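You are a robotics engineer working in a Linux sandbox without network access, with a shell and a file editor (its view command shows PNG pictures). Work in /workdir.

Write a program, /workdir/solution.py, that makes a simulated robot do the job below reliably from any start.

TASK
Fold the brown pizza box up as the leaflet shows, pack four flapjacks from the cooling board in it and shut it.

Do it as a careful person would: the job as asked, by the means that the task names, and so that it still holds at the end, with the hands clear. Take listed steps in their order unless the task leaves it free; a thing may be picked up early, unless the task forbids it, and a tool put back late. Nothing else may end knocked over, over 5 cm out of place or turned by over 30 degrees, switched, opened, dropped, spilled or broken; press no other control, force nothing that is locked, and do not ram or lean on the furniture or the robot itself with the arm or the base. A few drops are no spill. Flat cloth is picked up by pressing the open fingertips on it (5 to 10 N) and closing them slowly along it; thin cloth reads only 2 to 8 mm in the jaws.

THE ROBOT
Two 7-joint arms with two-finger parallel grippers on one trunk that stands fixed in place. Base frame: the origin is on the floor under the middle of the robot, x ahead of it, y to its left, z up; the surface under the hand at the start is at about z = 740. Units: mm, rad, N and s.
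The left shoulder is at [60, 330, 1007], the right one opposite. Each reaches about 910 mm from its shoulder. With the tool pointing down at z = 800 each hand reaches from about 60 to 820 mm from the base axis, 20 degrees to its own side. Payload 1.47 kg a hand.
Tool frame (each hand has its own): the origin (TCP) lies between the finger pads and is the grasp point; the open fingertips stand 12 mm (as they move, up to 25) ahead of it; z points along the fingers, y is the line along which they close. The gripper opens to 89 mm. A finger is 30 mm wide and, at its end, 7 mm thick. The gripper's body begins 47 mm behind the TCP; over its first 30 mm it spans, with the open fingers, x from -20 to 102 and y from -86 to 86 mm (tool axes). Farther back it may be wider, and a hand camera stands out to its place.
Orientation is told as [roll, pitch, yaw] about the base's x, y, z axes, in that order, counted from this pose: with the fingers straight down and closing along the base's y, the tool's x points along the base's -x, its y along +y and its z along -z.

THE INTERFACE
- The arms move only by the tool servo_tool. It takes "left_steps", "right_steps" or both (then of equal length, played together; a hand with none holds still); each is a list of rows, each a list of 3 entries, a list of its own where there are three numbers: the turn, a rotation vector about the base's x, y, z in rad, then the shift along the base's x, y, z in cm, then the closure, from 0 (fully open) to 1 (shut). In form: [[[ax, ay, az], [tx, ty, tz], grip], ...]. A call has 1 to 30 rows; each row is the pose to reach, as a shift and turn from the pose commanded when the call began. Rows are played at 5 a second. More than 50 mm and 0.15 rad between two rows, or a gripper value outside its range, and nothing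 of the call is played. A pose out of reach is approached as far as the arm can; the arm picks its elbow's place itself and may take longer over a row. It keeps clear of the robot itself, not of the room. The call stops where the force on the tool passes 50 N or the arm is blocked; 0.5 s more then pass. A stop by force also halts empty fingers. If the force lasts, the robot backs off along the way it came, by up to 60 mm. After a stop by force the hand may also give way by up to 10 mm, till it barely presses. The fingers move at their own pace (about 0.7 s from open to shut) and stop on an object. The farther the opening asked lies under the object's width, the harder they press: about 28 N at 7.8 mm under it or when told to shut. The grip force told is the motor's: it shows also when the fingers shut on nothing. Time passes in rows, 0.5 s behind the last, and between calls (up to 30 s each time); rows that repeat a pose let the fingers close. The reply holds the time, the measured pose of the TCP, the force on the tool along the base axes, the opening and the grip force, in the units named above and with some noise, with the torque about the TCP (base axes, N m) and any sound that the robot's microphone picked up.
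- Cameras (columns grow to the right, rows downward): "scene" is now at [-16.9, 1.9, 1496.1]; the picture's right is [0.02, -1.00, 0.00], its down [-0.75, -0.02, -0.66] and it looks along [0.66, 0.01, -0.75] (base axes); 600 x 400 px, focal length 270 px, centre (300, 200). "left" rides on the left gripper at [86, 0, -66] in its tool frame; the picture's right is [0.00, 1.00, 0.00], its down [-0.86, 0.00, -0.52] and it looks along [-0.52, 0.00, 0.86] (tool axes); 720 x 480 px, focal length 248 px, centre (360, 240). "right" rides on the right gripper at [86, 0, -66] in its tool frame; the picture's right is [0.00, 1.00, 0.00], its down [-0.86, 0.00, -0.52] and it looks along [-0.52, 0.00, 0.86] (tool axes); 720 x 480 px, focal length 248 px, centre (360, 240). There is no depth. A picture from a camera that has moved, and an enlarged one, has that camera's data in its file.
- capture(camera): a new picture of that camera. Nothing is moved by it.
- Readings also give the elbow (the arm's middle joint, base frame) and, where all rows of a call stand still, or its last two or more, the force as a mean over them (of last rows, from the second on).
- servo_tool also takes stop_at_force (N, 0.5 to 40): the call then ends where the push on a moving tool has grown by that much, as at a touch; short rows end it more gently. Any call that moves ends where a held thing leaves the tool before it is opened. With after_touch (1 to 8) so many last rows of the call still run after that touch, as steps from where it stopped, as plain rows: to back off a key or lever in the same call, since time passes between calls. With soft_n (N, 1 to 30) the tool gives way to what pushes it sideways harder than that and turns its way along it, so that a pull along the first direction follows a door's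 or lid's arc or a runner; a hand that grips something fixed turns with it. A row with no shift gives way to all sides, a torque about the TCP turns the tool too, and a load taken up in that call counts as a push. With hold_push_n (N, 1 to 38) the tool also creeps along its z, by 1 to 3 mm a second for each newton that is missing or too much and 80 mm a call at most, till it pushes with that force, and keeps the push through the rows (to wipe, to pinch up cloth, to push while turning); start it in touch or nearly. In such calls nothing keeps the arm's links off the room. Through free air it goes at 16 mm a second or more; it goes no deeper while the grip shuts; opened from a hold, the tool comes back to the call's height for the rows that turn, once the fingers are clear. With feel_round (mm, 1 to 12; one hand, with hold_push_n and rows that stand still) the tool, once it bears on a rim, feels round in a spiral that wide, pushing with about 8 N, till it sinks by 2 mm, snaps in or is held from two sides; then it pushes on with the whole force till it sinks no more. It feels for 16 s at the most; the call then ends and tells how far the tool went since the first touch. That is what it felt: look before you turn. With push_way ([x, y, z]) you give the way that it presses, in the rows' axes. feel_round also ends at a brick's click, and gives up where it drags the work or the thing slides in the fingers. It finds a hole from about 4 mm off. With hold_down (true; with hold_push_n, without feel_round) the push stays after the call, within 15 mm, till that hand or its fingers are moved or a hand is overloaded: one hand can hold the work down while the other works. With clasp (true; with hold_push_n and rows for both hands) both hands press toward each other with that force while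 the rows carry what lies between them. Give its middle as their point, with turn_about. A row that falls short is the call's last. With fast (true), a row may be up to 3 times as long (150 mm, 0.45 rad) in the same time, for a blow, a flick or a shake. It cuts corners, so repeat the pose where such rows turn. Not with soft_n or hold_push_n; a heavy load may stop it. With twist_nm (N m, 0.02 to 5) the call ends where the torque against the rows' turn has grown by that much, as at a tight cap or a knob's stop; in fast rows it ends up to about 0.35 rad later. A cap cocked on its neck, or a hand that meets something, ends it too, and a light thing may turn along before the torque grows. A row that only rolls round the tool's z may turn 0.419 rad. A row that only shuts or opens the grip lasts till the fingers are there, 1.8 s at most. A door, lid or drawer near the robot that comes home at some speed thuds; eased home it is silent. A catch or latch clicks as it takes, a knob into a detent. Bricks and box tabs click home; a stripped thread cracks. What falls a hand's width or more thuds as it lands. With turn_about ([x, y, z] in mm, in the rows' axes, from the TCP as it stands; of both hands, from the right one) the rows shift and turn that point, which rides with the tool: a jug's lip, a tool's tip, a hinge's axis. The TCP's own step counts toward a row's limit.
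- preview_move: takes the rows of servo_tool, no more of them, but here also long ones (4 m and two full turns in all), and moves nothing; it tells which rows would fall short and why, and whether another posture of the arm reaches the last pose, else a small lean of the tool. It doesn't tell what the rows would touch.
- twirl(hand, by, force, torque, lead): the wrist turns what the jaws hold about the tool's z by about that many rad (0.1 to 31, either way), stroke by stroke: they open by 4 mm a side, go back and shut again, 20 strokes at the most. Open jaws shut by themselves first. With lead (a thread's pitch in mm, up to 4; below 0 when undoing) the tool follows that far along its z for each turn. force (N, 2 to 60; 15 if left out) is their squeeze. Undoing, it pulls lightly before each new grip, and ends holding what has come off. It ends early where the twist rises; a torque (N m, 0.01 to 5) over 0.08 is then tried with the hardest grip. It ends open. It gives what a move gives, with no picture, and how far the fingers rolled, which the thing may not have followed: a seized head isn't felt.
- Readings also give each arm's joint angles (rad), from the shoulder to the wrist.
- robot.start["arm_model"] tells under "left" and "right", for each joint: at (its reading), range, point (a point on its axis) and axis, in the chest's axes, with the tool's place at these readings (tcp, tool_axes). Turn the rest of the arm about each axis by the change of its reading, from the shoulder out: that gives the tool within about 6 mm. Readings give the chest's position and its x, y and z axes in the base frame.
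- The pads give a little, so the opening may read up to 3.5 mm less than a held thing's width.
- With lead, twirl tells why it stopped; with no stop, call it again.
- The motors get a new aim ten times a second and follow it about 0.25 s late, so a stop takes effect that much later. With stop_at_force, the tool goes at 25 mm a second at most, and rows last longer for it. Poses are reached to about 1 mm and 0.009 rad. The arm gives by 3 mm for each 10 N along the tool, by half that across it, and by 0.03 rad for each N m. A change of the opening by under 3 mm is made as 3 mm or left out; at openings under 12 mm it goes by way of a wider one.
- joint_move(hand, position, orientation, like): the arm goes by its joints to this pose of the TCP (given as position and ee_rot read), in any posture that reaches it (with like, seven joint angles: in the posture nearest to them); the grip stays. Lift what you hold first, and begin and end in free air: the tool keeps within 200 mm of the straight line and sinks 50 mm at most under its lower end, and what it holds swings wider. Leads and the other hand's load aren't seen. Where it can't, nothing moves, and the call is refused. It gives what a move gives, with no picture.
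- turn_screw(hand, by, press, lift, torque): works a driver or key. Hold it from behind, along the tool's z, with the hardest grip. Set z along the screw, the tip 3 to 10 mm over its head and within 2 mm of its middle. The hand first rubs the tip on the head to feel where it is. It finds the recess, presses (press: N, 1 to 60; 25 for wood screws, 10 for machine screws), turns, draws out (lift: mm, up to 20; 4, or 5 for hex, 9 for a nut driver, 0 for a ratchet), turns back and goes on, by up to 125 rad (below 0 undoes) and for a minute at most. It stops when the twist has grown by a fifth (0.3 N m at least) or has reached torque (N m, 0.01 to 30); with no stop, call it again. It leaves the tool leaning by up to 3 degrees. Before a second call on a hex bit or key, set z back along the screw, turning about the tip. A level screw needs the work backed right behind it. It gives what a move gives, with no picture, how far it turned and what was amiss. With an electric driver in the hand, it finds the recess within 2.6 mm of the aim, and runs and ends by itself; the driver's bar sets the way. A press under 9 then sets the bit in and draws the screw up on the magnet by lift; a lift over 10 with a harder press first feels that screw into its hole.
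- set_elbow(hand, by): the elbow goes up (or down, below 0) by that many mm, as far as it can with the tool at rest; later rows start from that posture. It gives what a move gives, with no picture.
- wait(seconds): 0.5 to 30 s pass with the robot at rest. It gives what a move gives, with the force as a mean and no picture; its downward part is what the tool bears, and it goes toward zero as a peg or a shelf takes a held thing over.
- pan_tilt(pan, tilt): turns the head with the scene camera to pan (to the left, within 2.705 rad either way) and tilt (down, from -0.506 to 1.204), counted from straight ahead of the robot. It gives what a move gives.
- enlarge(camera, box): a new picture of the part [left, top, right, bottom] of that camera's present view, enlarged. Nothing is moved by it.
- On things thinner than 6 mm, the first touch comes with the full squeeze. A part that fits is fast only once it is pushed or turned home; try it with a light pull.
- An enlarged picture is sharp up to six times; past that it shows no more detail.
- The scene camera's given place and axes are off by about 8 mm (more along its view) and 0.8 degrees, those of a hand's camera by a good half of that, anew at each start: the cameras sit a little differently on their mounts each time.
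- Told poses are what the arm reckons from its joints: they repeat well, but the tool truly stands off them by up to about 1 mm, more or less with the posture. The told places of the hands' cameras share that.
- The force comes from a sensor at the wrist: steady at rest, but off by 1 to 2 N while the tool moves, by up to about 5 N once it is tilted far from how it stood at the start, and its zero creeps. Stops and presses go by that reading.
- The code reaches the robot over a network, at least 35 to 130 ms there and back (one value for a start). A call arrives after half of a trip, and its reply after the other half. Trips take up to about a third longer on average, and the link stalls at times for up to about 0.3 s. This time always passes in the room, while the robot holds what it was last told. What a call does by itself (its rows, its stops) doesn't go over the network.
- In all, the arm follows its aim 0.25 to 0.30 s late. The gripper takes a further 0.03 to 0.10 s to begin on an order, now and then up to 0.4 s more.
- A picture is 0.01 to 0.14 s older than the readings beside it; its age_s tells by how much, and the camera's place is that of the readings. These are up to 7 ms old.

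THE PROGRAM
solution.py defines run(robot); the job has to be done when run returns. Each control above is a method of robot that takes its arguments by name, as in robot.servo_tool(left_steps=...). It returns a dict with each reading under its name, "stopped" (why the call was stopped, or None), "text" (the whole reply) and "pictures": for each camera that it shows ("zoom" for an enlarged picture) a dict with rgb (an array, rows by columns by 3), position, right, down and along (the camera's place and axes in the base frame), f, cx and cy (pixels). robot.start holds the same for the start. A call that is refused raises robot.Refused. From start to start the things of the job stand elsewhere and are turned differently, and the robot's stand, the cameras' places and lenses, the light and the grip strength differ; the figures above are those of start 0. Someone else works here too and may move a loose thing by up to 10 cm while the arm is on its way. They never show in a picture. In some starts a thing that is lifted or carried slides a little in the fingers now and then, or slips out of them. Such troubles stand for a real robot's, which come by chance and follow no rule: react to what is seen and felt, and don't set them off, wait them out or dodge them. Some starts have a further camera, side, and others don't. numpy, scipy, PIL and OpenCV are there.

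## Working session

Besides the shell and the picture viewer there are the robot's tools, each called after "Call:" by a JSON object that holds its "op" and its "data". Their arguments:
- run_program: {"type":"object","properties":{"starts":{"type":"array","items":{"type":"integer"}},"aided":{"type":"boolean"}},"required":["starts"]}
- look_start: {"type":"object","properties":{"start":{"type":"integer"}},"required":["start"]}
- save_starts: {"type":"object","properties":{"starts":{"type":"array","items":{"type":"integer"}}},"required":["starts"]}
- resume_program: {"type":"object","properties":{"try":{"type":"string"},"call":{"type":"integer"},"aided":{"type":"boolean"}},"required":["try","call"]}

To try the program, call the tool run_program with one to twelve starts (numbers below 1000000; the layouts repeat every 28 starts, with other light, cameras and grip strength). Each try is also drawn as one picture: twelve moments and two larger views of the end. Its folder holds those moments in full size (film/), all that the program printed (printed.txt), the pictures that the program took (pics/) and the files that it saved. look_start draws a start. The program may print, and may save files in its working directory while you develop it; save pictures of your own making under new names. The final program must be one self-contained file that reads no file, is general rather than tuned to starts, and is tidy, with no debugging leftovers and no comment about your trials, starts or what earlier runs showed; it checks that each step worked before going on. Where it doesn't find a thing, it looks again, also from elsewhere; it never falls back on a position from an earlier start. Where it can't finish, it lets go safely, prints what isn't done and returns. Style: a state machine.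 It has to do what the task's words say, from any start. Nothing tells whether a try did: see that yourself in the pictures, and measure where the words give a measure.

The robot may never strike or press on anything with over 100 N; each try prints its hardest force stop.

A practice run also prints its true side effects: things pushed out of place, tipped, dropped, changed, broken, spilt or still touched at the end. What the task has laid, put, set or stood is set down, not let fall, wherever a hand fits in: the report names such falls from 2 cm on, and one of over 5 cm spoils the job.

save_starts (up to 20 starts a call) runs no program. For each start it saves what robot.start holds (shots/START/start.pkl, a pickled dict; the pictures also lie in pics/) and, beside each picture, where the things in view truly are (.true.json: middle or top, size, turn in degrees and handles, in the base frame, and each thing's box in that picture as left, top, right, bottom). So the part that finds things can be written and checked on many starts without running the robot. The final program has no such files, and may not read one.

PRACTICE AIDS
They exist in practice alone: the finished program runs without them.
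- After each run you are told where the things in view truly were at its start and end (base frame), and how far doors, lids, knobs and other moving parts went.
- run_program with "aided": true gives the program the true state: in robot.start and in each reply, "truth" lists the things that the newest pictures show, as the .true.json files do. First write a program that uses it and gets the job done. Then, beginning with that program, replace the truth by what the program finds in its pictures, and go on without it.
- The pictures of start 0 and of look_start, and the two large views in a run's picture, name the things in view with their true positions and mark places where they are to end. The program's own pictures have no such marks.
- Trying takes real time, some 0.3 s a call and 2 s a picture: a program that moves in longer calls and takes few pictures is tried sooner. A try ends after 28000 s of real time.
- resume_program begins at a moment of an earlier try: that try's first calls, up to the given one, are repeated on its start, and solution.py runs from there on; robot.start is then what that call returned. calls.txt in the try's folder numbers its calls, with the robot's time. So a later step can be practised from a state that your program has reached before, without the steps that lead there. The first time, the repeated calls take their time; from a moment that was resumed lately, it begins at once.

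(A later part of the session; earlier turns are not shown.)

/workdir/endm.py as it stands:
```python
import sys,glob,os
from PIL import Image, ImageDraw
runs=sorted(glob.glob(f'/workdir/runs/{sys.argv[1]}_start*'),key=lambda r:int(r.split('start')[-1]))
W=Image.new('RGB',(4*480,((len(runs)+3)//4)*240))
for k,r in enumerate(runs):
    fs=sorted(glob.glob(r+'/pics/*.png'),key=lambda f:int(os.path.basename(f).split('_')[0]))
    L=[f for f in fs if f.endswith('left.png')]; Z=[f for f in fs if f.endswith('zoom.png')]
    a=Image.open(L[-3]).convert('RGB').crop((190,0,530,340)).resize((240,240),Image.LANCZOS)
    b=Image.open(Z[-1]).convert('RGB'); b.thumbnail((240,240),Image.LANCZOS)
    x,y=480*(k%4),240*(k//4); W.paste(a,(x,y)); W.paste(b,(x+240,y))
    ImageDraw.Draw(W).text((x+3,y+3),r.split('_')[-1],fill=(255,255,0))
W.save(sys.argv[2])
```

Call:
{"op": "run_program", "data": {"starts": [243,244,245,246,247,248,250,251,252,253,254,277]}}

```text
start 243: the program ran to its end; ended at 725 s after 412 calls; force stops 0; side effects: none; picture: runs/093_start243/film.png
truly, at the start (base frame, mm): brown pizza box middle [648.0, -78.0, 741.0], turned -168.0 degrees; flapjack middle [723.0, 179.0, 759.0], turned -88.0 degrees; brown pizza box inside top [648.0, -80.0, 743.0], turned -168.0 degrees; flapjack middle [648.0, 208.0, 759.0], turned -98.0 degrees; flapjack middle [801.0, 197.0, 759.0], turned -96.0 degrees; flapjack middle [569.0, 190.0, 759.0], turned -92.0 degrees; brown pizza box inner wall middle [616.0, 74.0, 741.0], turned to 0.0 degrees (shut 90.0, open 0.0); brown pizza box right front ear middle [523.0, 0.0, 741.0], turned to -0.0 degrees (shut 90.0, open 0.0); cooling board middle [685.0, 194.0, 745.0], turned -94.0 degrees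; brown pizza box wall top middle [621.0, 47.0, 741.0], turned to -0.0 degrees (shut 90.0, open 0.0); brown pizza box front wall middle [627.0, 21.0, 741.0], turned to -0.0 degrees (shut 90.0, open 0.0); brown pizza box right side middle [544.0, -100.0, 741.0], turned to -0.0 degrees (shut 90.0, open 0.0); brown pizza box right back ear middle [565.0, -198.0, 741.0], turned to 0.0 degrees (shut 90.0, open 0.0); brown pizza box left front ear middle [730.0, 44.0, 741.0], turned to -0.0 degrees (shut 90.0, open 0.0); brown pizza box right lid wing middle [596.0, -293.0, 741.0], turned to 0.0 degrees (shut 90.0, open 0.0)
truly, at the end (base frame, mm): brown pizza box middle [515.0, -72.0, 741.0], turned -175.0 degrees; brown pizza box inside top [516.0, -74.0, 743.0], turned -175.0 degrees; brown pizza box right back ear middle [467.0, -149.0, 766.0], turned to 90.8 degrees (shut 90.0, open 0.0)
truly, parts that move: brown pizza box inner wall turns from 90 (shut) to 0 (open) degrees: 0 at the start, 0 to 111.4 on the way, 95.2 at the end; brown pizza box right front ear turns from 90 (shut) to 0 (open) degrees: -0 at the start, -37.8 to 143.4 on the way, 89.6 at the end; brown pizza box wall top turns from 90 (shut) to 0 (open) degrees: -0 at the start, -0.1 to 87.8 on the way, 83.9 at the end; brown pizza box front wall turns from 90 (shut) to 0 (open) degrees: -0 at the start, -0 to 92.1 on the way, 89.4 at the end; brown pizza box right side turns from 90 (shut) to 0 (open) degrees: -0 at the start, -0 to 149 on the way, 89.5 at the end; brown pizza box right back ear turns from 90 (shut) to 0 (open) degrees: 0 at the start, -37.8 to 159.2 on the way, 90.8 at the end; brown pizza box left front ear turns from 90 (shut) to 0 (open) degrees: -0 at the start, -27.9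 to 146.2 on the way, 89.6 at the end; brown pizza box right lid wing turns from 90 (shut) to 0 (open) degrees: 0 at the start, 0 to 165.8 on the way, 99 at the end
The box is folded, packed and shut.

start 244: the program ran to its end; ended at 777 s after 431 calls; force stops 0; side effects: none; picture: runs/093_start244/film.png
truly, at the start (base frame, mm): brown pizza box middle [647.0, -210.0, 741.0], turned 131.0 degrees; flapjack middle [686.0, 288.0, 759.0], turned 148.0 degrees; brown pizza box inside top [646.0, -211.0, 743.0], turned 131.0 degrees; flapjack middle [574.0, 85.0, 759.0], turned 144.0 degrees; flapjack middle [662.0, 211.0, 759.0], turned 141.0 degrees; flapjack middle [598.0, 162.0, 759.0], turned 151.0 degrees; brown pizza box right back ear middle [502.0, -197.0, 741.0], turned to 0.0 degrees (shut 90.0, open 0.0); brown pizza box right lid wing middle [435.0, -270.0, 741.0], turned to 0.0 degrees (shut 90.0, open 0.0); cooling board middle [630.0, 187.0, 745.0], turned 145.0 degrees; brown pizza box right side middle [577.0, -130.0, 741.0], turned to 0.0 degrees (shut 90.0, open 0.0); brown pizza box back wall middle [572.0, -276.0, 741.0], turned to -0.0 degrees (shut 90.0, open 0.0); brown pizza box lid middle [500.0, -339.0, 741.0], turned to 0.0 degrees (shut 90.0, open 0.0); brown pizza box right front ear middle [654.0, -63.0, 741.0], turned to -0.0 degrees (shut 90.0, open 0.0); brown pizza box lid flap middle [432.0, -400.0, 741.0], turned to 0.0 degrees (shut 90.0, open 0.0)
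truly, at the end (base frame, mm): brown pizza box middle [505.0, -69.0, 741.0], turned 180.0 degrees; brown pizza box inside top [505.0, -71.0, 743.0], turned 180.0 degrees; brown pizza box right back ear middle [450.0, -141.0, 766.0], turned to 91.1 degrees (shut 90.0, open 0.0)
truly, parts that move: brown pizza box right back ear turns from 90 (shut) to 0 (open) degrees: 0 at the start, -39.8 to 160.3 on the way, 91.1 at the end; brown pizza box right lid wing turns from 90 (shut) to 0 (open) degrees: 0 at the start, 0 to 165.6 on the way, 98.9 at the end; brown pizza box right side turns from 90 (shut) to 0 (open) degrees: 0 at the start, 0 to 149.5 on the way, 89.7 at the end; brown pizza box back wall turns from 90 (shut) to 0 (open) degrees: -0 at the start, -1 to 90.6 on the way, 87.6 at the end; brown pizza box lid turns from 90 (shut) to 0 (open) degrees: 0 at the start, -3.7 to 93.2 on the way, 93.2 at the end; brown pizza box right front ear turns from 90 (shut) to 0 (open) degrees: -0 at the start, -39.8 to 145.4 on the way, 89.6 at the end; brown pizza box lid flap turns from 90 (shut) to 0 (open) degrees: 0 at the start, 0 to 116.1 on the way, 86.5 at the end; brown pizza box left lid wing turns from 90 (shut) to 0 (open) degrees: 0 at the start, 0 to 162.8 on the way, 96.1 at the end
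The box is folded, packed and shut.

start 245: the program ran to its end; ended at 739 s after 423 calls; force stops 0; side effects: none; picture: runs/093_start245/film.png
truly, at the start (base frame, mm): brown pizza box middle [637.0, -43.0, 741.0], turned 139.0 degrees; flapjack middle [691.0, 246.0, 759.0], turned -105.0 degrees; brown pizza box inside top [636.0, -44.0, 743.0], turned 139.0 degrees; flapjack middle [628.0, 296.0, 759.0], turned -115.0 degrees; flapjack middle [547.0, 301.0, 759.0], turned -108.0 degrees; flapjack middle [772.0, 240.0, 759.0], turned -112.0 degrees; brown pizza box right lid wing middle [435.0, -131.0, 741.0], turned to 0.0 degrees (shut 90.0, open 0.0); brown pizza box lid middle [509.0, -191.0, 741.0], turned to 0.0 degrees (shut 90.0, open 0.0); brown pizza box right back ear middle [492.0, -49.0, 741.0], turned to 0.0 degrees (shut 90.0, open 0.0); brown pizza box lid flap middle [449.0, -259.0, 741.0], turned to 0.0 degrees (shut 90.0, open 0.0); brown pizza box back wall middle [571.0, -119.0, 741.0], turned to -0.0 degrees (shut 90.0, open 0.0); cooling board middle [659.0, 271.0, 745.0], turned -111.0 degrees; brown pizza box left lid wing middle [579.0, -256.0, 741.0], turned to 0.0 degrees (shut 90.0, open 0.0); brown pizza box right side middle [558.0, 27.0, 741.0], turned to 0.0 degrees (shut 90.0, open 0.0); brown pizza box left back ear middle [651.0, -187.0, 741.0], turned to 0.0 degrees (shut 90.0, open 0.0); brown pizza box right front ear middle [625.0, 104.0, 741.0], turned to -0.0 degrees (shut 90.0, open 0.0)
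truly, at the end (base frame, mm): brown pizza box middle [513.0, -66.0, 741.0], turned -180.0 degrees; brown pizza box inside top [513.0, -68.0, 743.0], turned -180.0 degrees; brown pizza box right back ear middle [459.0, -139.0, 766.0], turned to 91.2 degrees (shut 90.0, open 0.0)
truly, parts that move: brown pizza box right lid wing turns from 90 (shut) to 0 (open) degrees: 0 at the start, 0 to 165.2 on the way, 98.6 at the end; brown pizza box lid turns from 90 (shut) to 0 (open) degrees: 0 at the start, -3.7 to 93.1 on the way, 93.1 at the end; brown pizza box right back ear turns from 90 (shut) to 0 (open) degrees: 0 at the start, -32.8 to 160.7 on the way, 91.2 at the end; brown pizza box lid flap turns from 90 (shut) to 0 (open) degrees: 0 at the start, 0 to 118.3 on the way, 86.7 at the end; brown pizza box back wall turns from 90 (shut) to 0 (open) degrees: -0 at the start, -1.1 to 90.6 on the way, 87.6 at the end; brown pizza box left lid wing turns from 90 (shut) to 0 (open) degrees: 0 at the start, 0 to 161.5 on the way, 96.2 at the end; brown pizza box right side turns from 90 (shut) to 0 (open) degrees: 0 at the start, 0 to 147.8 on the way, 89.5 at the end; brown pizza box left back ear turns from 90 (shut) to 0 (open) degrees: 0 at the start, -27.9 to 160.5 on the way, 91.3 at the end
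The box is folded, packed and shut.

start 246: the program ran to its end; ended at 724 s after 412 calls; force stops 0; side effects: none; picture: runs/093_start246/film.png
truly, at the start (base frame, mm): brown pizza box middle [529.0, -339.0, 741.0], turned 158.0 degrees; flapjack middle [640.0, 88.0, 759.0], turned -109.0 degrees; brown pizza box inside top [529.0, -341.0, 743.0], turned 158.0 degrees; flapjack middle [580.0, 142.0, 759.0], turned -119.0 degrees; flapjack middle [500.0, 153.0, 759.0], turned -112.0 degrees; flapjack middle [720.0, 78.0, 759.0], turned -116.0 degrees; brown pizza box right side middle [431.0, -301.0, 741.0], turned to -0.0 degrees (shut 90.0, open 0.0); brown pizza box right front ear middle [469.0, -205.0, 741.0], turned to -0.0 degrees (shut 90.0, open 0.0); brown pizza box front wall middle [566.0, -246.0, 741.0], turned to -0.0 degrees (shut 90.0, open 0.0); brown pizza box right back ear middle [394.0, -394.0, 741.0], turned to 0.0 degrees (shut 90.0, open 0.0); brown pizza box wall top middle [576.0, -220.0, 741.0], turned to -0.0 degrees (shut 90.0, open 0.0); brown pizza box back wall middle [492.0, -433.0, 741.0], turned to -0.0 degrees (shut 90.0, open 0.0); brown pizza box inner wall middle [586.0, -195.0, 741.0], turned to 0.0 degrees (shut 90.0, open 0.0); brown pizza box left side middle [628.0, -378.0, 741.0], turned to -0.0 degrees (shut 90.0, open 0.0); brown pizza box left front ear middle [665.0, -283.0, 741.0], turned to -0.0 degrees (shut 90.0, open 0.0); brown pizza box left back ear middle [591.0, -471.0, 741.0], turned to 0.0 degrees (shut 90.0, open 0.0)
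truly, at the end (base frame, mm): brown pizza box middle [522.0, -57.0, 741.0], turned 178.0 degrees; brown pizza box inside top [522.0, -59.0, 743.0], turned 178.0 degrees
truly, parts that move: brown pizza box right side turns from 90 (shut) to 0 (open) degrees: -0 at the start, -0 to 147.1 on the way, 89.5 at the end; brown pizza box right front ear turns from 90 (shut) to 0 (open) degrees: -0 at the start, -29.5 to 144.3 on the way, 89.6 at the end; brown pizza box front wall turns from 90 (shut) to 0 (open) degrees: -0 at the start, -0 to 91.8 on the way, 89.4 at the end; brown pizza box right back ear turns from 90 (shut) to 0 (open) degrees: 0 at the start, -29.5 to 160.2 on the way, 90.1 at the end; brown pizza box wall top turns from 90 (shut) to 0 (open) degrees: -0 at the start, -0 to 87.9 on the way, 83.6 at the end; brown pizza box back wall turns from 90 (shut) to 0 (open) degrees: -0 at the start, -0.3 to 90.6 on the way, 87.6 at the end; brown pizza box inner wall turns from 90 (shut) to 0 (open) degrees: 0 at the start, 0 to 109.4 on the way, 95.5 at the end; brown pizza box left side turns from 90 (shut) to 0 (open) degrees: -0 at the start, -0 to 146.6 on the way, 89.5 at the end
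The box is folded, packed and shut.

start 247: the program ran to its end; ended at 746 s after 427 calls; force stops 1, the hardest at 50 N; side effects: none; picture: runs/093_start247/film.png
truly, at the start (base frame, mm): brown pizza box middle [522.0, -46.0, 741.0], turned 158.0 degrees; flapjack middle [530.0, 231.0, 759.0], turned 105.0 degrees; brown pizza box inside top [521.0, -48.0, 743.0], turned 158.0 degrees; flapjack middle [682.0, 255.0, 759.0], turned 101.0 degrees; flapjack middle [610.0, 219.0, 759.0], turned 95.0 degrees; flapjack middle [458.0, 196.0, 759.0], turned 97.0 degrees; brown pizza box right side middle [424.0, -7.0, 741.0], turned to 0.0 degrees (shut 90.0, open 0.0); brown pizza box right back ear middle [387.0, -100.0, 741.0], turned to 0.0 degrees (shut 90.0, open 0.0); brown pizza box back wall middle [485.0, -140.0, 741.0], turned to -0.0 degrees (shut 90.0, open 0.0); brown pizza box right front ear middle [461.0, 88.0, 741.0], turned to -0.0 degrees (shut 90.0, open 0.0); brown pizza box front wall middle [559.0, 48.0, 741.0], turned to -0.0 degrees (shut 90.0, open 0.0); brown pizza box left side middle [620.0, -85.0, 741.0], turned to -0.0 degrees (shut 90.0, open 0.0); brown pizza box wall top middle [569.0, 73.0, 741.0], turned to -0.0 degrees (shut 90.0, open 0.0); brown pizza box right lid wing middle [360.0, -196.0, 741.0], turned to 0.0 degrees (shut 90.0, open 0.0); brown pizza box left back ear middle [583.0, -178.0, 741.0], turned to 0.0 degrees (shut 90.0, open 0.0); brown pizza box lid middle [450.0, -229.0, 741.0], turned to 0.0 degrees (shut 90.0, open 0.0)
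truly, at the end (base frame, mm): brown pizza box middle [529.0, -68.0, 741.0], turned 179.0 degrees; brown pizza box inside top [528.0, -69.0, 743.0], turned 179.0 degrees; cooling board middle [570.0, 225.0, 745.0], turned 99.0 degrees
truly, parts that move: brown pizza box right side turns from 90 (shut) to 0 (open) degrees: 0 at the start, 0 to 146.5 on the way, 89.5 at the end; brown pizza box right back ear turns from 90 (shut) to 0 (open) degrees: 0 at the start, -27.9 to 160.4 on the way, 91 at the end; brown pizza box back wall turns from 90 (shut) to 0 (open) degrees: -0 at the start, -1 to 90.6 on the way, 87.6 at the end; brown pizza box right front ear turns from 90 (shut) to 0 (open) degrees: -0 at the start, -27.9 to 145.1 on the way, 89.6 at the end; brown pizza box front wall turns from 90 (shut) to 0 (open) degrees: -0 at the start, -0 to 92 on the way, 89.4 at the end; brown pizza box left side turns from 90 (shut) to 0 (open) degrees: -0 at the start, -0 to 146.7 on the way, 89.5 at the end; brown pizza box wall top turns from 90 (shut) to 0 (open) degrees: -0 at the start, -0.1 to 89.9 on the way, 85.5 at the end; brown pizza box right lid wing turns from 90 (shut) to 0 (open) degrees: 0 at the start, 0 to 160.8 on the way, 95.5 at the end
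While rolling the front wall over: stopped in row 4 (right hand): the force on the tool passed its limit at 50 N (the readings are from after the stop).
The box is folded, packed and shut.

start 248: the program ran to its end; ended at 704 s after 383 calls; force stops 0; side effects: none; picture: runs/093_start248/film.png
truly, at the start (base frame, mm): brown pizza box middle [541.0, -69.0, 741.0], turned 168.0 degrees; flapjack middle [830.0, 349.0, 759.0], turned -75.0 degrees; brown pizza box inside top [540.0, -71.0, 743.0], turned 168.0 degrees; flapjack middle [763.0, 305.0, 759.0], turned -68.0 degrees; flapjack middle [615.0, 262.0, 759.0], turned -71.0 degrees; flapjack middle [682.0, 306.0, 759.0], turned -78.0 degrees; brown pizza box right back ear middle [417.0, -145.0, 741.0], turned to 0.0 degrees (shut 90.0, open 0.0); brown pizza box right side middle [437.0, -47.0, 741.0], turned to -0.0 degrees (shut 90.0, open 0.0); brown pizza box back wall middle [520.0, -168.0, 741.0], turned to -0.0 degrees (shut 90.0, open 0.0); brown pizza box right lid wing middle [406.0, -244.0, 741.0], turned to 0.0 degrees (shut 90.0, open 0.0); brown pizza box lid middle [500.0, -261.0, 741.0], turned to 0.0 degrees (shut 90.0, open 0.0); brown pizza box right front ear middle [459.0, 53.0, 741.0], turned to -0.0 degrees (shut 90.0, open 0.0); brown pizza box left back ear middle [623.0, -189.0, 741.0], turned to 0.0 degrees (shut 90.0, open 0.0); brown pizza box front wall middle [562.0, 29.0, 741.0], turned to -0.0 degrees (shut 90.0, open 0.0); brown pizza box left side middle [644.0, -92.0, 741.0], turned to -0.0 degrees (shut 90.0, open 0.0); brown pizza box left lid wing middle [592.0, -284.0, 741.0], turned to 0.0 degrees (shut 90.0, open 0.0)
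truly, at the end (base frame, mm): brown pizza box middle [516.0, -63.0, 741.0], turned 179.0 degrees; brown pizza box inside top [516.0, -65.0, 743.0], turned 179.0 degrees; brown pizza box right back ear middle [461.0, -135.0, 766.0], turned to 91.0 degrees (shut 90.0, open 0.0)
truly, parts that move: brown pizza box right back ear turns from 90 (shut) to 0 (open) degrees: 0 at the start, -49.2 to 161.4 on the way, 91 at the end; brown pizza box right side turns from 90 (shut) to 0 (open) degrees: -0 at the start, -0 to 151.9 on the way, 89.7 at the end; brown pizza box back wall turns from 90 (shut) to 0 (open) degrees: -0 at the start, -1.3 to 90.6 on the way, 87.6 at the end; brown pizza box right lid wing turns from 90 (shut) to 0 (open) degrees: 0 at the start, 0 to 166.1 on the way, 99.1 at the end; brown pizza box lid turns from 90 (shut) to 0 (open) degrees: 0 at the start, -3.7 to 94 on the way, 94 at the end; brown pizza box right front ear turns from 90 (shut) to 0 (open) degrees: -0 at the start, -49.2 to 145.7 on the way, 89.6 at the end; brown pizza box left back ear turns from 90 (shut) to 0 (open) degrees: 0 at the start, -27.9 to 160.1 on the way, 91.2 at the end; brown pizza box front wall turns from 90 (shut) to 0 (open) degrees: -0 at the start, -0 to 91.4 on the way, 89.4 at the end
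The box is folded, packed and shut.

start 250: the program ran to its end; ended at 731 s after 423 calls; force stops 0; side effects: none; picture: runs/093_start250/film.png
truly, at the start (base frame, mm): brown pizza box middle [531.0, -179.0, 741.0], turned -139.0 degrees; flapjack middle [401.0, 276.0, 759.0], turned 40.0 degrees; brown pizza box inside top [532.0, -180.0, 743.0], turned -139.0 degrees; flapjack middle [571.0, 118.0, 759.0], turned 44.0 degrees; flapjack middle [502.0, 160.0, 759.0], turned 37.0 degrees; flapjack middle [470.0, 234.0, 759.0], turned 47.0 degrees; cooling board middle [486.0, 197.0, 745.0], turned 41.0 degrees; brown pizza box front wall middle [465.0, -102.0, 741.0], turned to -0.0 degrees (shut 90.0, open 0.0); brown pizza box right front ear middle [384.0, -170.0, 741.0], turned to -0.0 degrees (shut 90.0, open 0.0); brown pizza box wall top middle [447.0, -82.0, 741.0], turned to -0.0 degrees (shut 90.0, open 0.0); brown pizza box inner wall middle [429.0, -61.0, 741.0], turned to 0.0 degrees (shut 90.0, open 0.0); brown pizza box right side middle [451.0, -248.0, 741.0], turned to -0.0 degrees (shut 90.0, open 0.0); brown pizza box left front ear middle [544.0, -32.0, 741.0], turned to -0.0 degrees (shut 90.0, open 0.0); brown pizza box left side middle [611.0, -109.0, 741.0], turned to -0.0 degrees (shut 90.0, open 0.0); brown pizza box right back ear middle [517.0, -323.0, 741.0], turned to 0.0 degrees (shut 90.0, open 0.0); brown pizza box back wall middle [597.0, -255.0, 741.0], turned to -0.0 degrees (shut 90.0, open 0.0)
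truly, at the end (base frame, mm): brown pizza box middle [502.0, -60.0, 741.0], turned 179.0 degrees; flapjack middle [530.0, -95.0, 752.0], turned 89.0 degrees; brown pizza box inside top [502.0, -62.0, 743.0], turned 179.0 degrees; flapjack middle [470.0, -95.0, 752.0], turned 88.0 degrees; flapjack middle [532.0, -37.0, 752.0], turned 89.0 degrees; flapjack middle [472.0, -35.0, 752.0], turned 89.0 degrees; cooling board middle [486.0, 197.0, 745.0], turned 41.0 degrees
truly, parts that move: brown pizza box front wall turns from 90 (shut) to 0 (open) degrees: -0 at the start, -0 to 92.2 on the way, 89.5 at the end; brown pizza box right front ear turns from 90 (shut) to 0 (open) degrees: -0 at the start, -27.9 to 145.6 on the way, 89.6 at the end; brown pizza box wall top turns from 90 (shut) to 0 (open) degrees: -0 at the start, -0.1 to 86.5 on the way, 81.2 at the end; brown pizza box inner wall turns from 90 (shut) to 0 (open) degrees: 0 at the start, 0 to 115.3 on the way, 97.9 at the end; brown pizza box right side turns from 90 (shut) to 0 (open) degrees: -0 at the start, -0 to 146.4 on the way, 89.6 at the end; brown pizza box left front ear turns from 90 (shut) to 0 (open) degrees: -0 at the start, -27.9 to 144.4 on the way, 89.6 at the end; brown pizza box left side turns from 90 (shut) to 0 (open) degrees: -0 at the start, -0 to 146.5 on the way, 89.6 at the end; brown pizza box right back ear turns from 90 (shut) to 0 (open) degrees: 0 at the start, -27.9 to 159.8 on the way, 91.5 at the end
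The box is folded, packed and shut.

start 251: the program ran to its end; ended at 757 s after 418 calls; force stops 0; side effects: none; picture: runs/093_start251/film.png
truly, at the start (base frame, mm): brown pizza box middle [561.0, -110.0, 741.0], turned 154.0 degrees; flapjack middle [452.0, 194.0, 759.0], turned -16.0 degrees; brown pizza box inside top [560.0, -112.0, 743.0], turned 154.0 degrees; flapjack middle [501.0, 421.0, 759.0], turned -20.0 degrees; flapjack middle [500.0, 340.0, 759.0], turned -12.0 degrees; flapjack middle [453.0, 275.0, 759.0], turned -22.0 degrees; cooling board middle [477.0, 307.0, 745.0], turned -18.0 degrees; brown pizza box right side middle [465.0, -64.0, 741.0], turned to -0.0 degrees (shut 90.0, open 0.0); brown pizza box right back ear middle [422.0, -155.0, 741.0], turned to 0.0 degrees (shut 90.0, open 0.0); brown pizza box right front ear middle [510.0, 28.0, 741.0], turned to -0.0 degrees (shut 90.0, open 0.0); brown pizza box back wall middle [517.0, -201.0, 741.0], turned to -0.0 degrees (shut 90.0, open 0.0); brown pizza box right lid wing middle [388.0, -248.0, 741.0], turned to 0.0 degrees (shut 90.0, open 0.0); brown pizza box front wall middle [604.0, -20.0, 741.0], turned to -0.0 degrees (shut 90.0, open 0.0); brown pizza box wall top middle [616.0, 5.0, 741.0], turned to -0.0 degrees (shut 90.0, open 0.0); brown pizza box inner wall middle [628.0, 29.0, 741.0], turned to 0.0 degrees (shut 90.0, open 0.0); brown pizza box lid middle [475.0, -287.0, 741.0], turned to 0.0 degrees (shut 90.0, open 0.0)
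truly, at the end (base frame, mm): brown pizza box middle [505.0, -47.0, 741.0], turned 180.0 degrees; brown pizza box inside top [505.0, -49.0, 743.0], turned 180.0 degrees; cooling board middle [477.0, 307.0, 745.0], turned -18.0 degrees
truly, parts that move: brown pizza box right side turns from 90 (shut) to 0 (open) degrees: -0 at the start, -0 to 148.2 on the way, 89.5 at the end; brown pizza box right back ear turns from 90 (shut) to 0 (open) degrees: 0 at the start, -34.4 to 160.6 on the way, 90.2 at the end; brown pizza box right front ear turns from 90 (shut) to 0 (open) degrees: -0 at the start, -34.5 to 144.5 on the way, 89.6 at the end; brown pizza box back wall turns from 90 (shut) to 0 (open) degrees: -0 at the start, -1 to 90.6 on the way, 87.5 at the end; brown pizza box right lid wing turns from 90 (shut) to 0 (open) degrees: 0 at the start, 0 to 161.6 on the way, 96.4 at the end; brown pizza box front wall turns from 90 (shut) to 0 (open) degrees: -0 at the start, -0 to 92 on the way, 89.4 at the end; brown pizza box wall top turns from 90 (shut) to 0 (open) degrees: -0 at the start, -0.1 to 90.5 on the way, 85.9 at the end; brown pizza box inner wall turns from 90 (shut) to 0 (open) degrees: 0 at the start, 0 to 109.2 on the way, 93.2 at the end
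The box is folded, packed and shut.

start 252: the program ran to its end; ended at 870 s after 525 calls; force stops 0; side effects: none; picture: runs/093_start252/film.png
truly, at the start (base frame, mm): brown pizza box middle [599.0, -243.0, 741.0], turned 6.0 degrees; flapjack middle [563.0, 287.0, 759.0], turned -95.0 degrees; brown pizza box inside top [598.0, -241.0, 743.0], turned 6.0 degrees; flapjack middle [717.0, 285.0, 759.0], turned -92.0 degrees; flapjack middle [485.0, 264.0, 759.0], turned -88.0 degrees; flapjack middle [639.0, 262.0, 759.0], turned -85.0 degrees; brown pizza box left back ear middle [483.0, -155.0, 741.0], turned to 0.0 degrees (shut 90.0, open 0.0); brown pizza box left lid wing middle [482.0, -55.0, 741.0], turned to 0.0 degrees (shut 90.0, open 0.0); brown pizza box left side middle [493.0, -255.0, 741.0], turned to -0.0 degrees (shut 90.0, open 0.0); brown pizza box back wall middle [588.0, -143.0, 741.0], turned to -0.0 degrees (shut 90.0, open 0.0); brown pizza box lid middle [577.0, -48.0, 741.0], turned to 0.0 degrees (shut 90.0, open 0.0); cooling board middle [601.0, 275.0, 745.0], turned -91.0 degrees; brown pizza box lid flap middle [567.0, 42.0, 741.0], turned to 0.0 degrees (shut 90.0, open 0.0); brown pizza box left front ear middle [505.0, -356.0, 741.0], turned to -0.0 degrees (shut 90.0, open 0.0); brown pizza box right back ear middle [692.0, -132.0, 741.0], turned to 0.0 degrees (shut 90.0, open 0.0); brown pizza box right lid wing middle [672.0, -35.0, 741.0], turned to 0.0 degrees (shut 90.0, open 0.0)
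truly, at the end (base frame, mm): brown pizza box middle [524.0, -49.0, 741.0], turned 178.0 degrees; brown pizza box inside top [524.0, -51.0, 743.0], turned 178.0 degrees; cooling board middle [601.0, 275.0, 745.0], turned -91.0 degrees
truly, parts that move: brown pizza box left back ear turns from 90 (shut) to 0 (open) degrees: 0 at the start, -29 to 160.1 on the way, 90.8 at the end; brown pizza box left lid wing turns from 90 (shut) to 0 (open) degrees: 0 at the start, 0 to 166.1 on the way, 99.1 at the end; brown pizza box left side turns from 90 (shut) to 0 (open) degrees: -0 at the start, -0 to 147 on the way, 89.6 at the end; brown pizza box back wall turns from 90 (shut) to 0 (open) degrees: -0 at the start, -1.3 to 90.6 on the way, 87.6 at the end; brown pizza box lid turns from 90 (shut) to 0 (open) degrees: 0 at the start, -3.7 to 93.8 on the way, 93.8 at the end; brown pizza box lid flap turns from 90 (shut) to 0 (open) degrees: 0 at the start, 0 to 117.2 on the way, 86 at the end; brown pizza box left front ear turns from 90 (shut) to 0 (open) degrees: -0 at the start, -29.1 to 145.5 on the way, 89.6 at the end; brown pizza box right back ear turns from 90 (shut) to 0 (open) degrees: 0 at the start, -26.8 to 159.9 on the way, 91.1 at the end
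The box is folded, packed and shut.

start 253: the program ran to its end; ended at 744 s after 418 calls; force stops 0; side effects: none; picture: runs/093_start253/film.png
truly, at the start (base frame, mm): brown pizza box middle [607.0, -231.0, 741.0], turned 143.0 degrees; flapjack middle [776.0, 216.0, 759.0], turned 172.0 degrees; brown pizza box inside top [606.0, -232.0, 743.0], turned 143.0 degrees; flapjack middle [756.0, -15.0, 759.0], turned 167.0 degrees; flapjack middle [747.0, 65.0, 759.0], turned 175.0 degrees; flapjack middle [785.0, 136.0, 759.0], turned 165.0 degrees; brown pizza box right back ear middle [463.0, -248.0, 741.0], turned to 0.0 degrees (shut 90.0, open 0.0); brown pizza box right side middle [523.0, -167.0, 741.0], turned to 0.0 degrees (shut 90.0, open 0.0); brown pizza box right lid wing middle [412.0, -333.0, 741.0], turned to 0.0 degrees (shut 90.0, open 0.0); brown pizza box back wall middle [547.0, -311.0, 741.0], turned to -0.0 degrees (shut 90.0, open 0.0); brown pizza box right front ear middle [585.0, -85.0, 741.0], turned to -0.0 degrees (shut 90.0, open 0.0); brown pizza box lid middle [490.0, -388.0, 741.0], turned to -0.0 degrees (shut 90.0, open 0.0); brown pizza box front wall middle [668.0, -150.0, 741.0], turned to -0.0 degrees (shut 90.0, open 0.0); brown pizza box wall top middle [684.0, -128.0, 741.0], turned to -0.0 degrees (shut 90.0, open 0.0); brown pizza box lid flap middle [435.0, -460.0, 741.0], turned to 0.0 degrees (shut 90.0, open 0.0); brown pizza box left back ear middle [632.0, -374.0, 741.0], turned to 0.0 degrees (shut 90.0, open 0.0)
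truly, at the end (base frame, mm): brown pizza box middle [561.0, -49.0, 741.0], turned -180.0 degrees; brown pizza box inside top [561.0, -51.0, 743.0], turned -180.0 degrees
truly, parts that move: brown pizza box right back ear turns from 90 (shut) to 0 (open) degrees: 0 at the start, -27.9 to 160.9 on the way, 90.6 at the end; brown pizza box right side turns from 90 (shut) to 0 (open) degrees: 0 at the start, 0 to 146.7 on the way, 89.5 at the end; brown pizza box right lid wing turns from 90 (shut) to 0 (open) degrees: 0 at the start, 0 to 164.9 on the way, 98.3 at the end; brown pizza box back wall turns from 90 (shut) to 0 (open) degrees: -0 at the start, -0.2 to 90.6 on the way, 87.6 at the end; brown pizza box right front ear turns from 90 (shut) to 0 (open) degrees: -0 at the start, -27.9 to 144.2 on the way, 89.6 at the end; brown pizza box lid turns from 90 (shut) to 0 (open) degrees: -0 at the start, -3.7 to 93.5 on the way, 93.5 at the end; brown pizza box front wall turns from 90 (shut) to 0 (open) degrees: -0 at the start, -0 to 92.8 on the way, 89.4 at the end; brown pizza box wall top turns from 90 (shut) to 0 (open) degrees: -0 at the start, -0 to 97.1 on the way, 85.5 at the end
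The box is folded, packed and shut.

start 254: the program ran to its end; ended at 788 s after 423 calls; force stops 0; side effects: none; picture: runs/093_start254/film.png
truly, at the start (base frame, mm): brown pizza box middle [482.0, -66.0, 741.0], turned -179.0 degrees; flapjack middle [516.0, 267.0, 759.0], turned 104.0 degrees; brown pizza box inside top [482.0, -67.0, 743.0], turned -179.0 degrees; flapjack middle [596.0, 254.0, 759.0], turned 94.0 degrees; flapjack middle [443.0, 232.0, 759.0], turned 97.0 degrees; flapjack middle [668.0, 289.0, 759.0], turned 101.0 degrees; cooling board middle [556.0, 260.0, 745.0], turned 98.0 degrees; brown pizza box front wall middle [481.0, 35.0, 741.0], turned to -0.0 degrees (shut 90.0, open 0.0); brown pizza box wall top middle [480.0, 63.0, 741.0], turned to -0.0 degrees (shut 90.0, open 0.0); brown pizza box right side middle [376.0, -67.0, 741.0], turned to -0.0 degrees (shut 90.0, open 0.0); brown pizza box right front ear middle [375.0, 36.0, 741.0], turned to -0.0 degrees (shut 90.0, open 0.0); brown pizza box inner wall middle [480.0, 90.0, 741.0], turned to 0.0 degrees (shut 90.0, open 0.0); brown pizza box left side middle [587.0, -65.0, 741.0], turned to -0.0 degrees (shut 90.0, open 0.0); brown pizza box left front ear middle [586.0, 38.0, 741.0], turned to -0.0 degrees (shut 90.0, open 0.0); brown pizza box back wall middle [483.0, -166.0, 741.0], turned to -0.0 degrees (shut 90.0, open 0.0); brown pizza box right back ear middle [377.0, -167.0, 741.0], turned to 0.0 degrees (shut 90.0, open 0.0)
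truly, at the end (base frame, mm): brown pizza box middle [518.0, -64.0, 741.0], turned -179.0 degrees; brown pizza box inside top [518.0, -66.0, 743.0], turned -179.0 degrees; cooling board middle [556.0, 260.0, 745.0], turned 98.0 degrees; brown pizza box right back ear middle [464.0, -137.0, 766.0], turned to 91.3 degrees (shut 90.0, open 0.0)
truly, parts that move: brown pizza box front wall turns from 90 (shut) to 0 (open) degrees: -0 at the start, -0 to 91.8 on the way, 89.4 at the end; brown pizza box wall top turns from 90 (shut) to 0 (open) degrees: -0 at the start, -0.1 to 88.4 on the way, 84.8 at the end; brown pizza box right side turns from 90 (shut) to 0 (open) degrees: -0 at the start, -0 to 148.4 on the way, 89.5 at the end; brown pizza box right front ear turns from 90 (shut) to 0 (open) degrees: -0 at the start, -35.4 to 144.5 on the way, 89.6 at the end; brown pizza box inner wall turns from 90 (shut) to 0 (open) degrees: 0 at the start, 0 to 112.1 on the way, 94.3 at the end; brown pizza box left side turns from 90 (shut) to 0 (open) degrees: -0 at the start, -0 to 146.7 on the way, 89.5 at the end; brown pizza box left front ear turns from 90 (shut) to 0 (open) degrees: -0 at the start, -27.9 to 145.1 on the way, 89.6 at the end; brown pizza box back wall turns from 90 (shut) to 0 (open) degrees: -0 at the start, -1.1 to 90.6 on the way, 87.6 at the end
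While folding the sides up: the near side stands at only 43 degrees.
The box is folded, packed and shut.

start 277: the program ran to its end; ended at 795 s after 452 calls; force stops 0; side effects: none; picture: runs/093_start277/film.png
truly, at the start (base frame, mm): brown pizza box middle [577.0, -100.0, 741.0], turned 159.0 degrees; flapjack middle [571.0, 300.0, 759.0], turned 87.0 degrees; brown pizza box inside top [576.0, -101.0, 743.0], turned 159.0 degrees; flapjack middle [491.0, 289.0, 759.0], turned 79.0 degrees; flapjack middle [643.0, 264.0, 759.0], turned 77.0 degrees; flapjack middle [723.0, 275.0, 759.0], turned 83.0 degrees; brown pizza box right side middle [478.0, -61.0, 741.0], turned to -0.0 degrees (shut 90.0, open 0.0); brown pizza box right front ear middle [516.0, 34.0, 741.0], turned to -0.0 degrees (shut 90.0, open 0.0); brown pizza box right back ear middle [442.0, -155.0, 741.0], turned to 0.0 degrees (shut 90.0, open 0.0); cooling board middle [607.0, 282.0, 745.0], turned 81.0 degrees; brown pizza box front wall middle [613.0, -6.0, 741.0], turned to -0.0 degrees (shut 90.0, open 0.0); brown pizza box back wall middle [540.0, -194.0, 741.0], turned to -0.0 degrees (shut 90.0, open 0.0); brown pizza box wall top middle [623.0, 20.0, 741.0], turned to -0.0 degrees (shut 90.0, open 0.0); brown pizza box inner wall middle [633.0, 45.0, 741.0], turned to 0.0 degrees (shut 90.0, open 0.0); brown pizza box right lid wing middle [415.0, -251.0, 741.0], turned to 0.0 degrees (shut 90.0, open 0.0); brown pizza box left side middle [675.0, -138.0, 741.0], turned to -0.0 degrees (shut 90.0, open 0.0)
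truly, at the end (base frame, mm): brown pizza box middle [528.0, -47.0, 741.0], turned 180.0 degrees; brown pizza box inside top [528.0, -48.0, 743.0], turned 180.0 degrees; cooling board middle [607.0, 282.0, 745.0], turned 81.0 degrees
truly, parts that move: brown pizza box right side turns from 90 (shut) to 0 (open) degrees: -0 at the start, -0 to 146.4 on the way, 89.5 at the end; brown pizza box right front ear turns from 90 (shut) to 0 (open) degrees: -0 at the start, -27.9 to 142.4 on the way, 89.6 at the end; brown pizza box right back ear turns from 90 (shut) to 0 (open) degrees: 0 at the start, -27.9 to 161.4 on the way, 90.8 at the end; brown pizza box front wall turns from 90 (shut) to 0 (open) degrees: -0 at the start, -0 to 92.4 on the way, 89.4 at the end; brown pizza box back wall turns from 90 (shut) to 0 (open) degrees: -0 at the start, -1.1 to 90.6 on the way, 87.5 at the end; brown pizza box wall top turns from 90 (shut) to 0 (open) degrees: -0 at the start, -0.1 to 89.2 on the way, 84.6 at the end; brown pizza box inner wall turns from 90 (shut) to 0 (open) degrees: 0 at the start, 0 to 109 on the way, 94.5 at the end; brown pizza box right lid wing turns from 90 (shut) to 0 (open) degrees: 0 at the start, 0 to 162.5 on the way, 96.9 at the end
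While packing the four flapjacks: the flapjack has slipped out.
The box is folded, packed and shut.
```

```bash
cd /workdir && md5sum solution.py final_093.py; python3 endm.py 093 /tmp/x.png; grep -n -E "elbow" runs/093_start*/calls.txt; for s in 247 250; do echo "== $s"; n=$(grep -n preview runs/093_start$s/calls.txt | head -1 | cut -d: -f1); sed -n "$((n-22)),$((n+28))p" runs/093_start$s/calls.txt | awk '{printf "%s:%.1f:%s ", $1, $2-p, substr($4,1,5); p=$2}'; echo; done; grep -n joint_move runs/093_start247/calls.txt | tr '\n' ';'
```

```text
7bcfac9b4a127be0e566323938afeac4  solution.py
7bcfac9b4a127be0e566323938afeac4  final_093.py
runs/093_start247/calls.txt:179:179 307.0 s set_elbow
runs/093_start247/calls.txt:181:181 308.2 s set_elbow
== 247
156:258.1:enlar 157:2.4:servo 158:0.1:captu 159:2.4:servo 160:3.2:servo 161:0.1:captu 162:4.0:servo 163:7.2:servo 164:3.0:servo 165:0.1:captu 166:0.1:captu 167:1.7:servo 168:1.8:servo 169:1.4:servo 170:0.0:captu 171:2.5:servo 172:3.7:servo 173:2.8:servo 174:5.4:servo 175:1.8:servo 176:2.1:servo 177:2.0:servo 178:0.0:previ 179:1.1:set_e 180:0.1:previ 181:1.1:set_e 182:4.9:servo 183:1.8:servo 184:1.8:servo 185:1.8:servo 186:1.6:servo 187:1.4:servo 188:1.7:servo 189:1.4:servo 190:1.8:servo 191:1.8:servo 192:1.6:servo 193:0.0:captu 194:0.4:captu 195:3.1:servo 196:6.6:joint 197:2.2:servo 198:2.6:servo 199:0.1:captu 200:0.1:captu 201:1.7:servo 202:2.0:servo 203:1.6:servo 204:0.0:captu 205:1.9:servo 206:4.8:servo 
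== 250
137:222.2:servo 138:2.2:servo 139:6.6:servo 140:1.6:servo 141:2.4:servo 142:1.4:servo 143:0.1:captu 144:3.5:servo 145:0.1:captu 146:1.9:servo 147:1.7:servo 148:1.6:servo 149:3.2:servo 150:4.7:servo 151:1.6:servo 152:0.0:captu 153:1.5:servo 154:3.1:servo 155:2.8:servo 156:5.4:servo 157:1.8:servo 158:1.8:servo 159:0.1:previ 160:3.0:servo 161:1.8:servo 162:1.8:servo 163:1.8:servo 164:1.6:servo 165:1.4:servo 166:1.6:servo 167:1.4:servo 168:1.8:servo 169:1.8:servo 170:1.6:servo 171:0.0:captu 172:0.3:captu 173:2.6:servo 174:2.6:servo 175:0.0:captu 176:0.1:captu 177:1.6:servo 178:2.0:servo 179:2.0:servo 180:1.3:joint 181:2.6:servo 182:1.4:servo 183:1.8:servo 184:2.4:servo 185:0.0:captu 186:2.5:servo 187:0.8:joint 
1:1 6.1 s joint_move;2:2 11.1 s joint_move;152:152 251.7 s joint_move;154:154 256.4 s joint_move;196:196 339.9 s joint_move;296:296 521.3 s joint_move;316:316 562.4 s joint_move;320:320 570.5 s joint_move;417:417 729.3 s joint_move;419:419 733.1 s joint_move;
```

View /tmp/x.png

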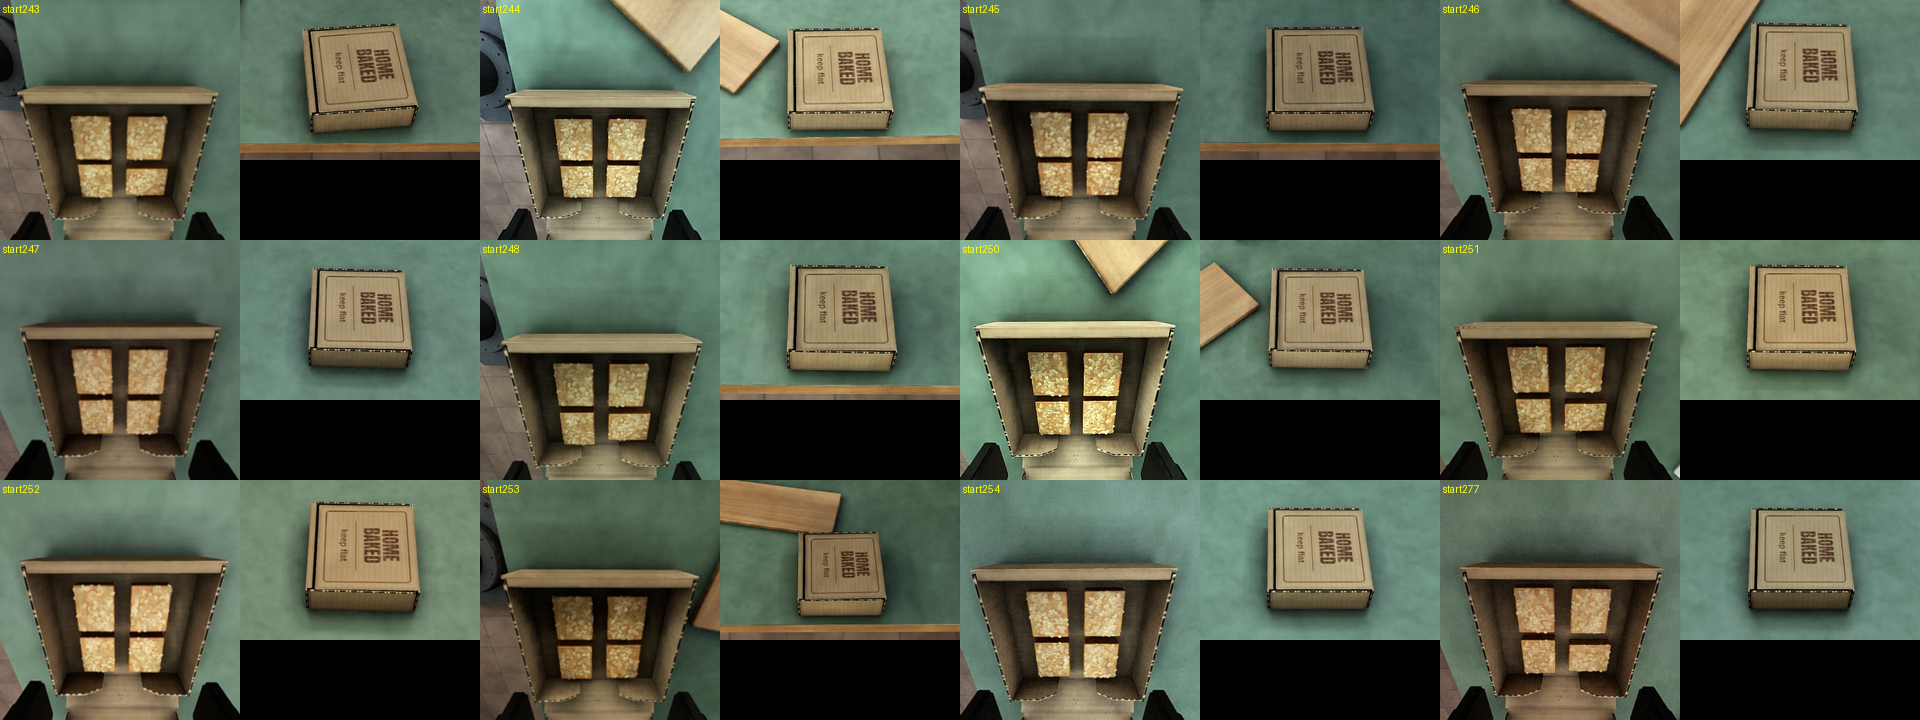

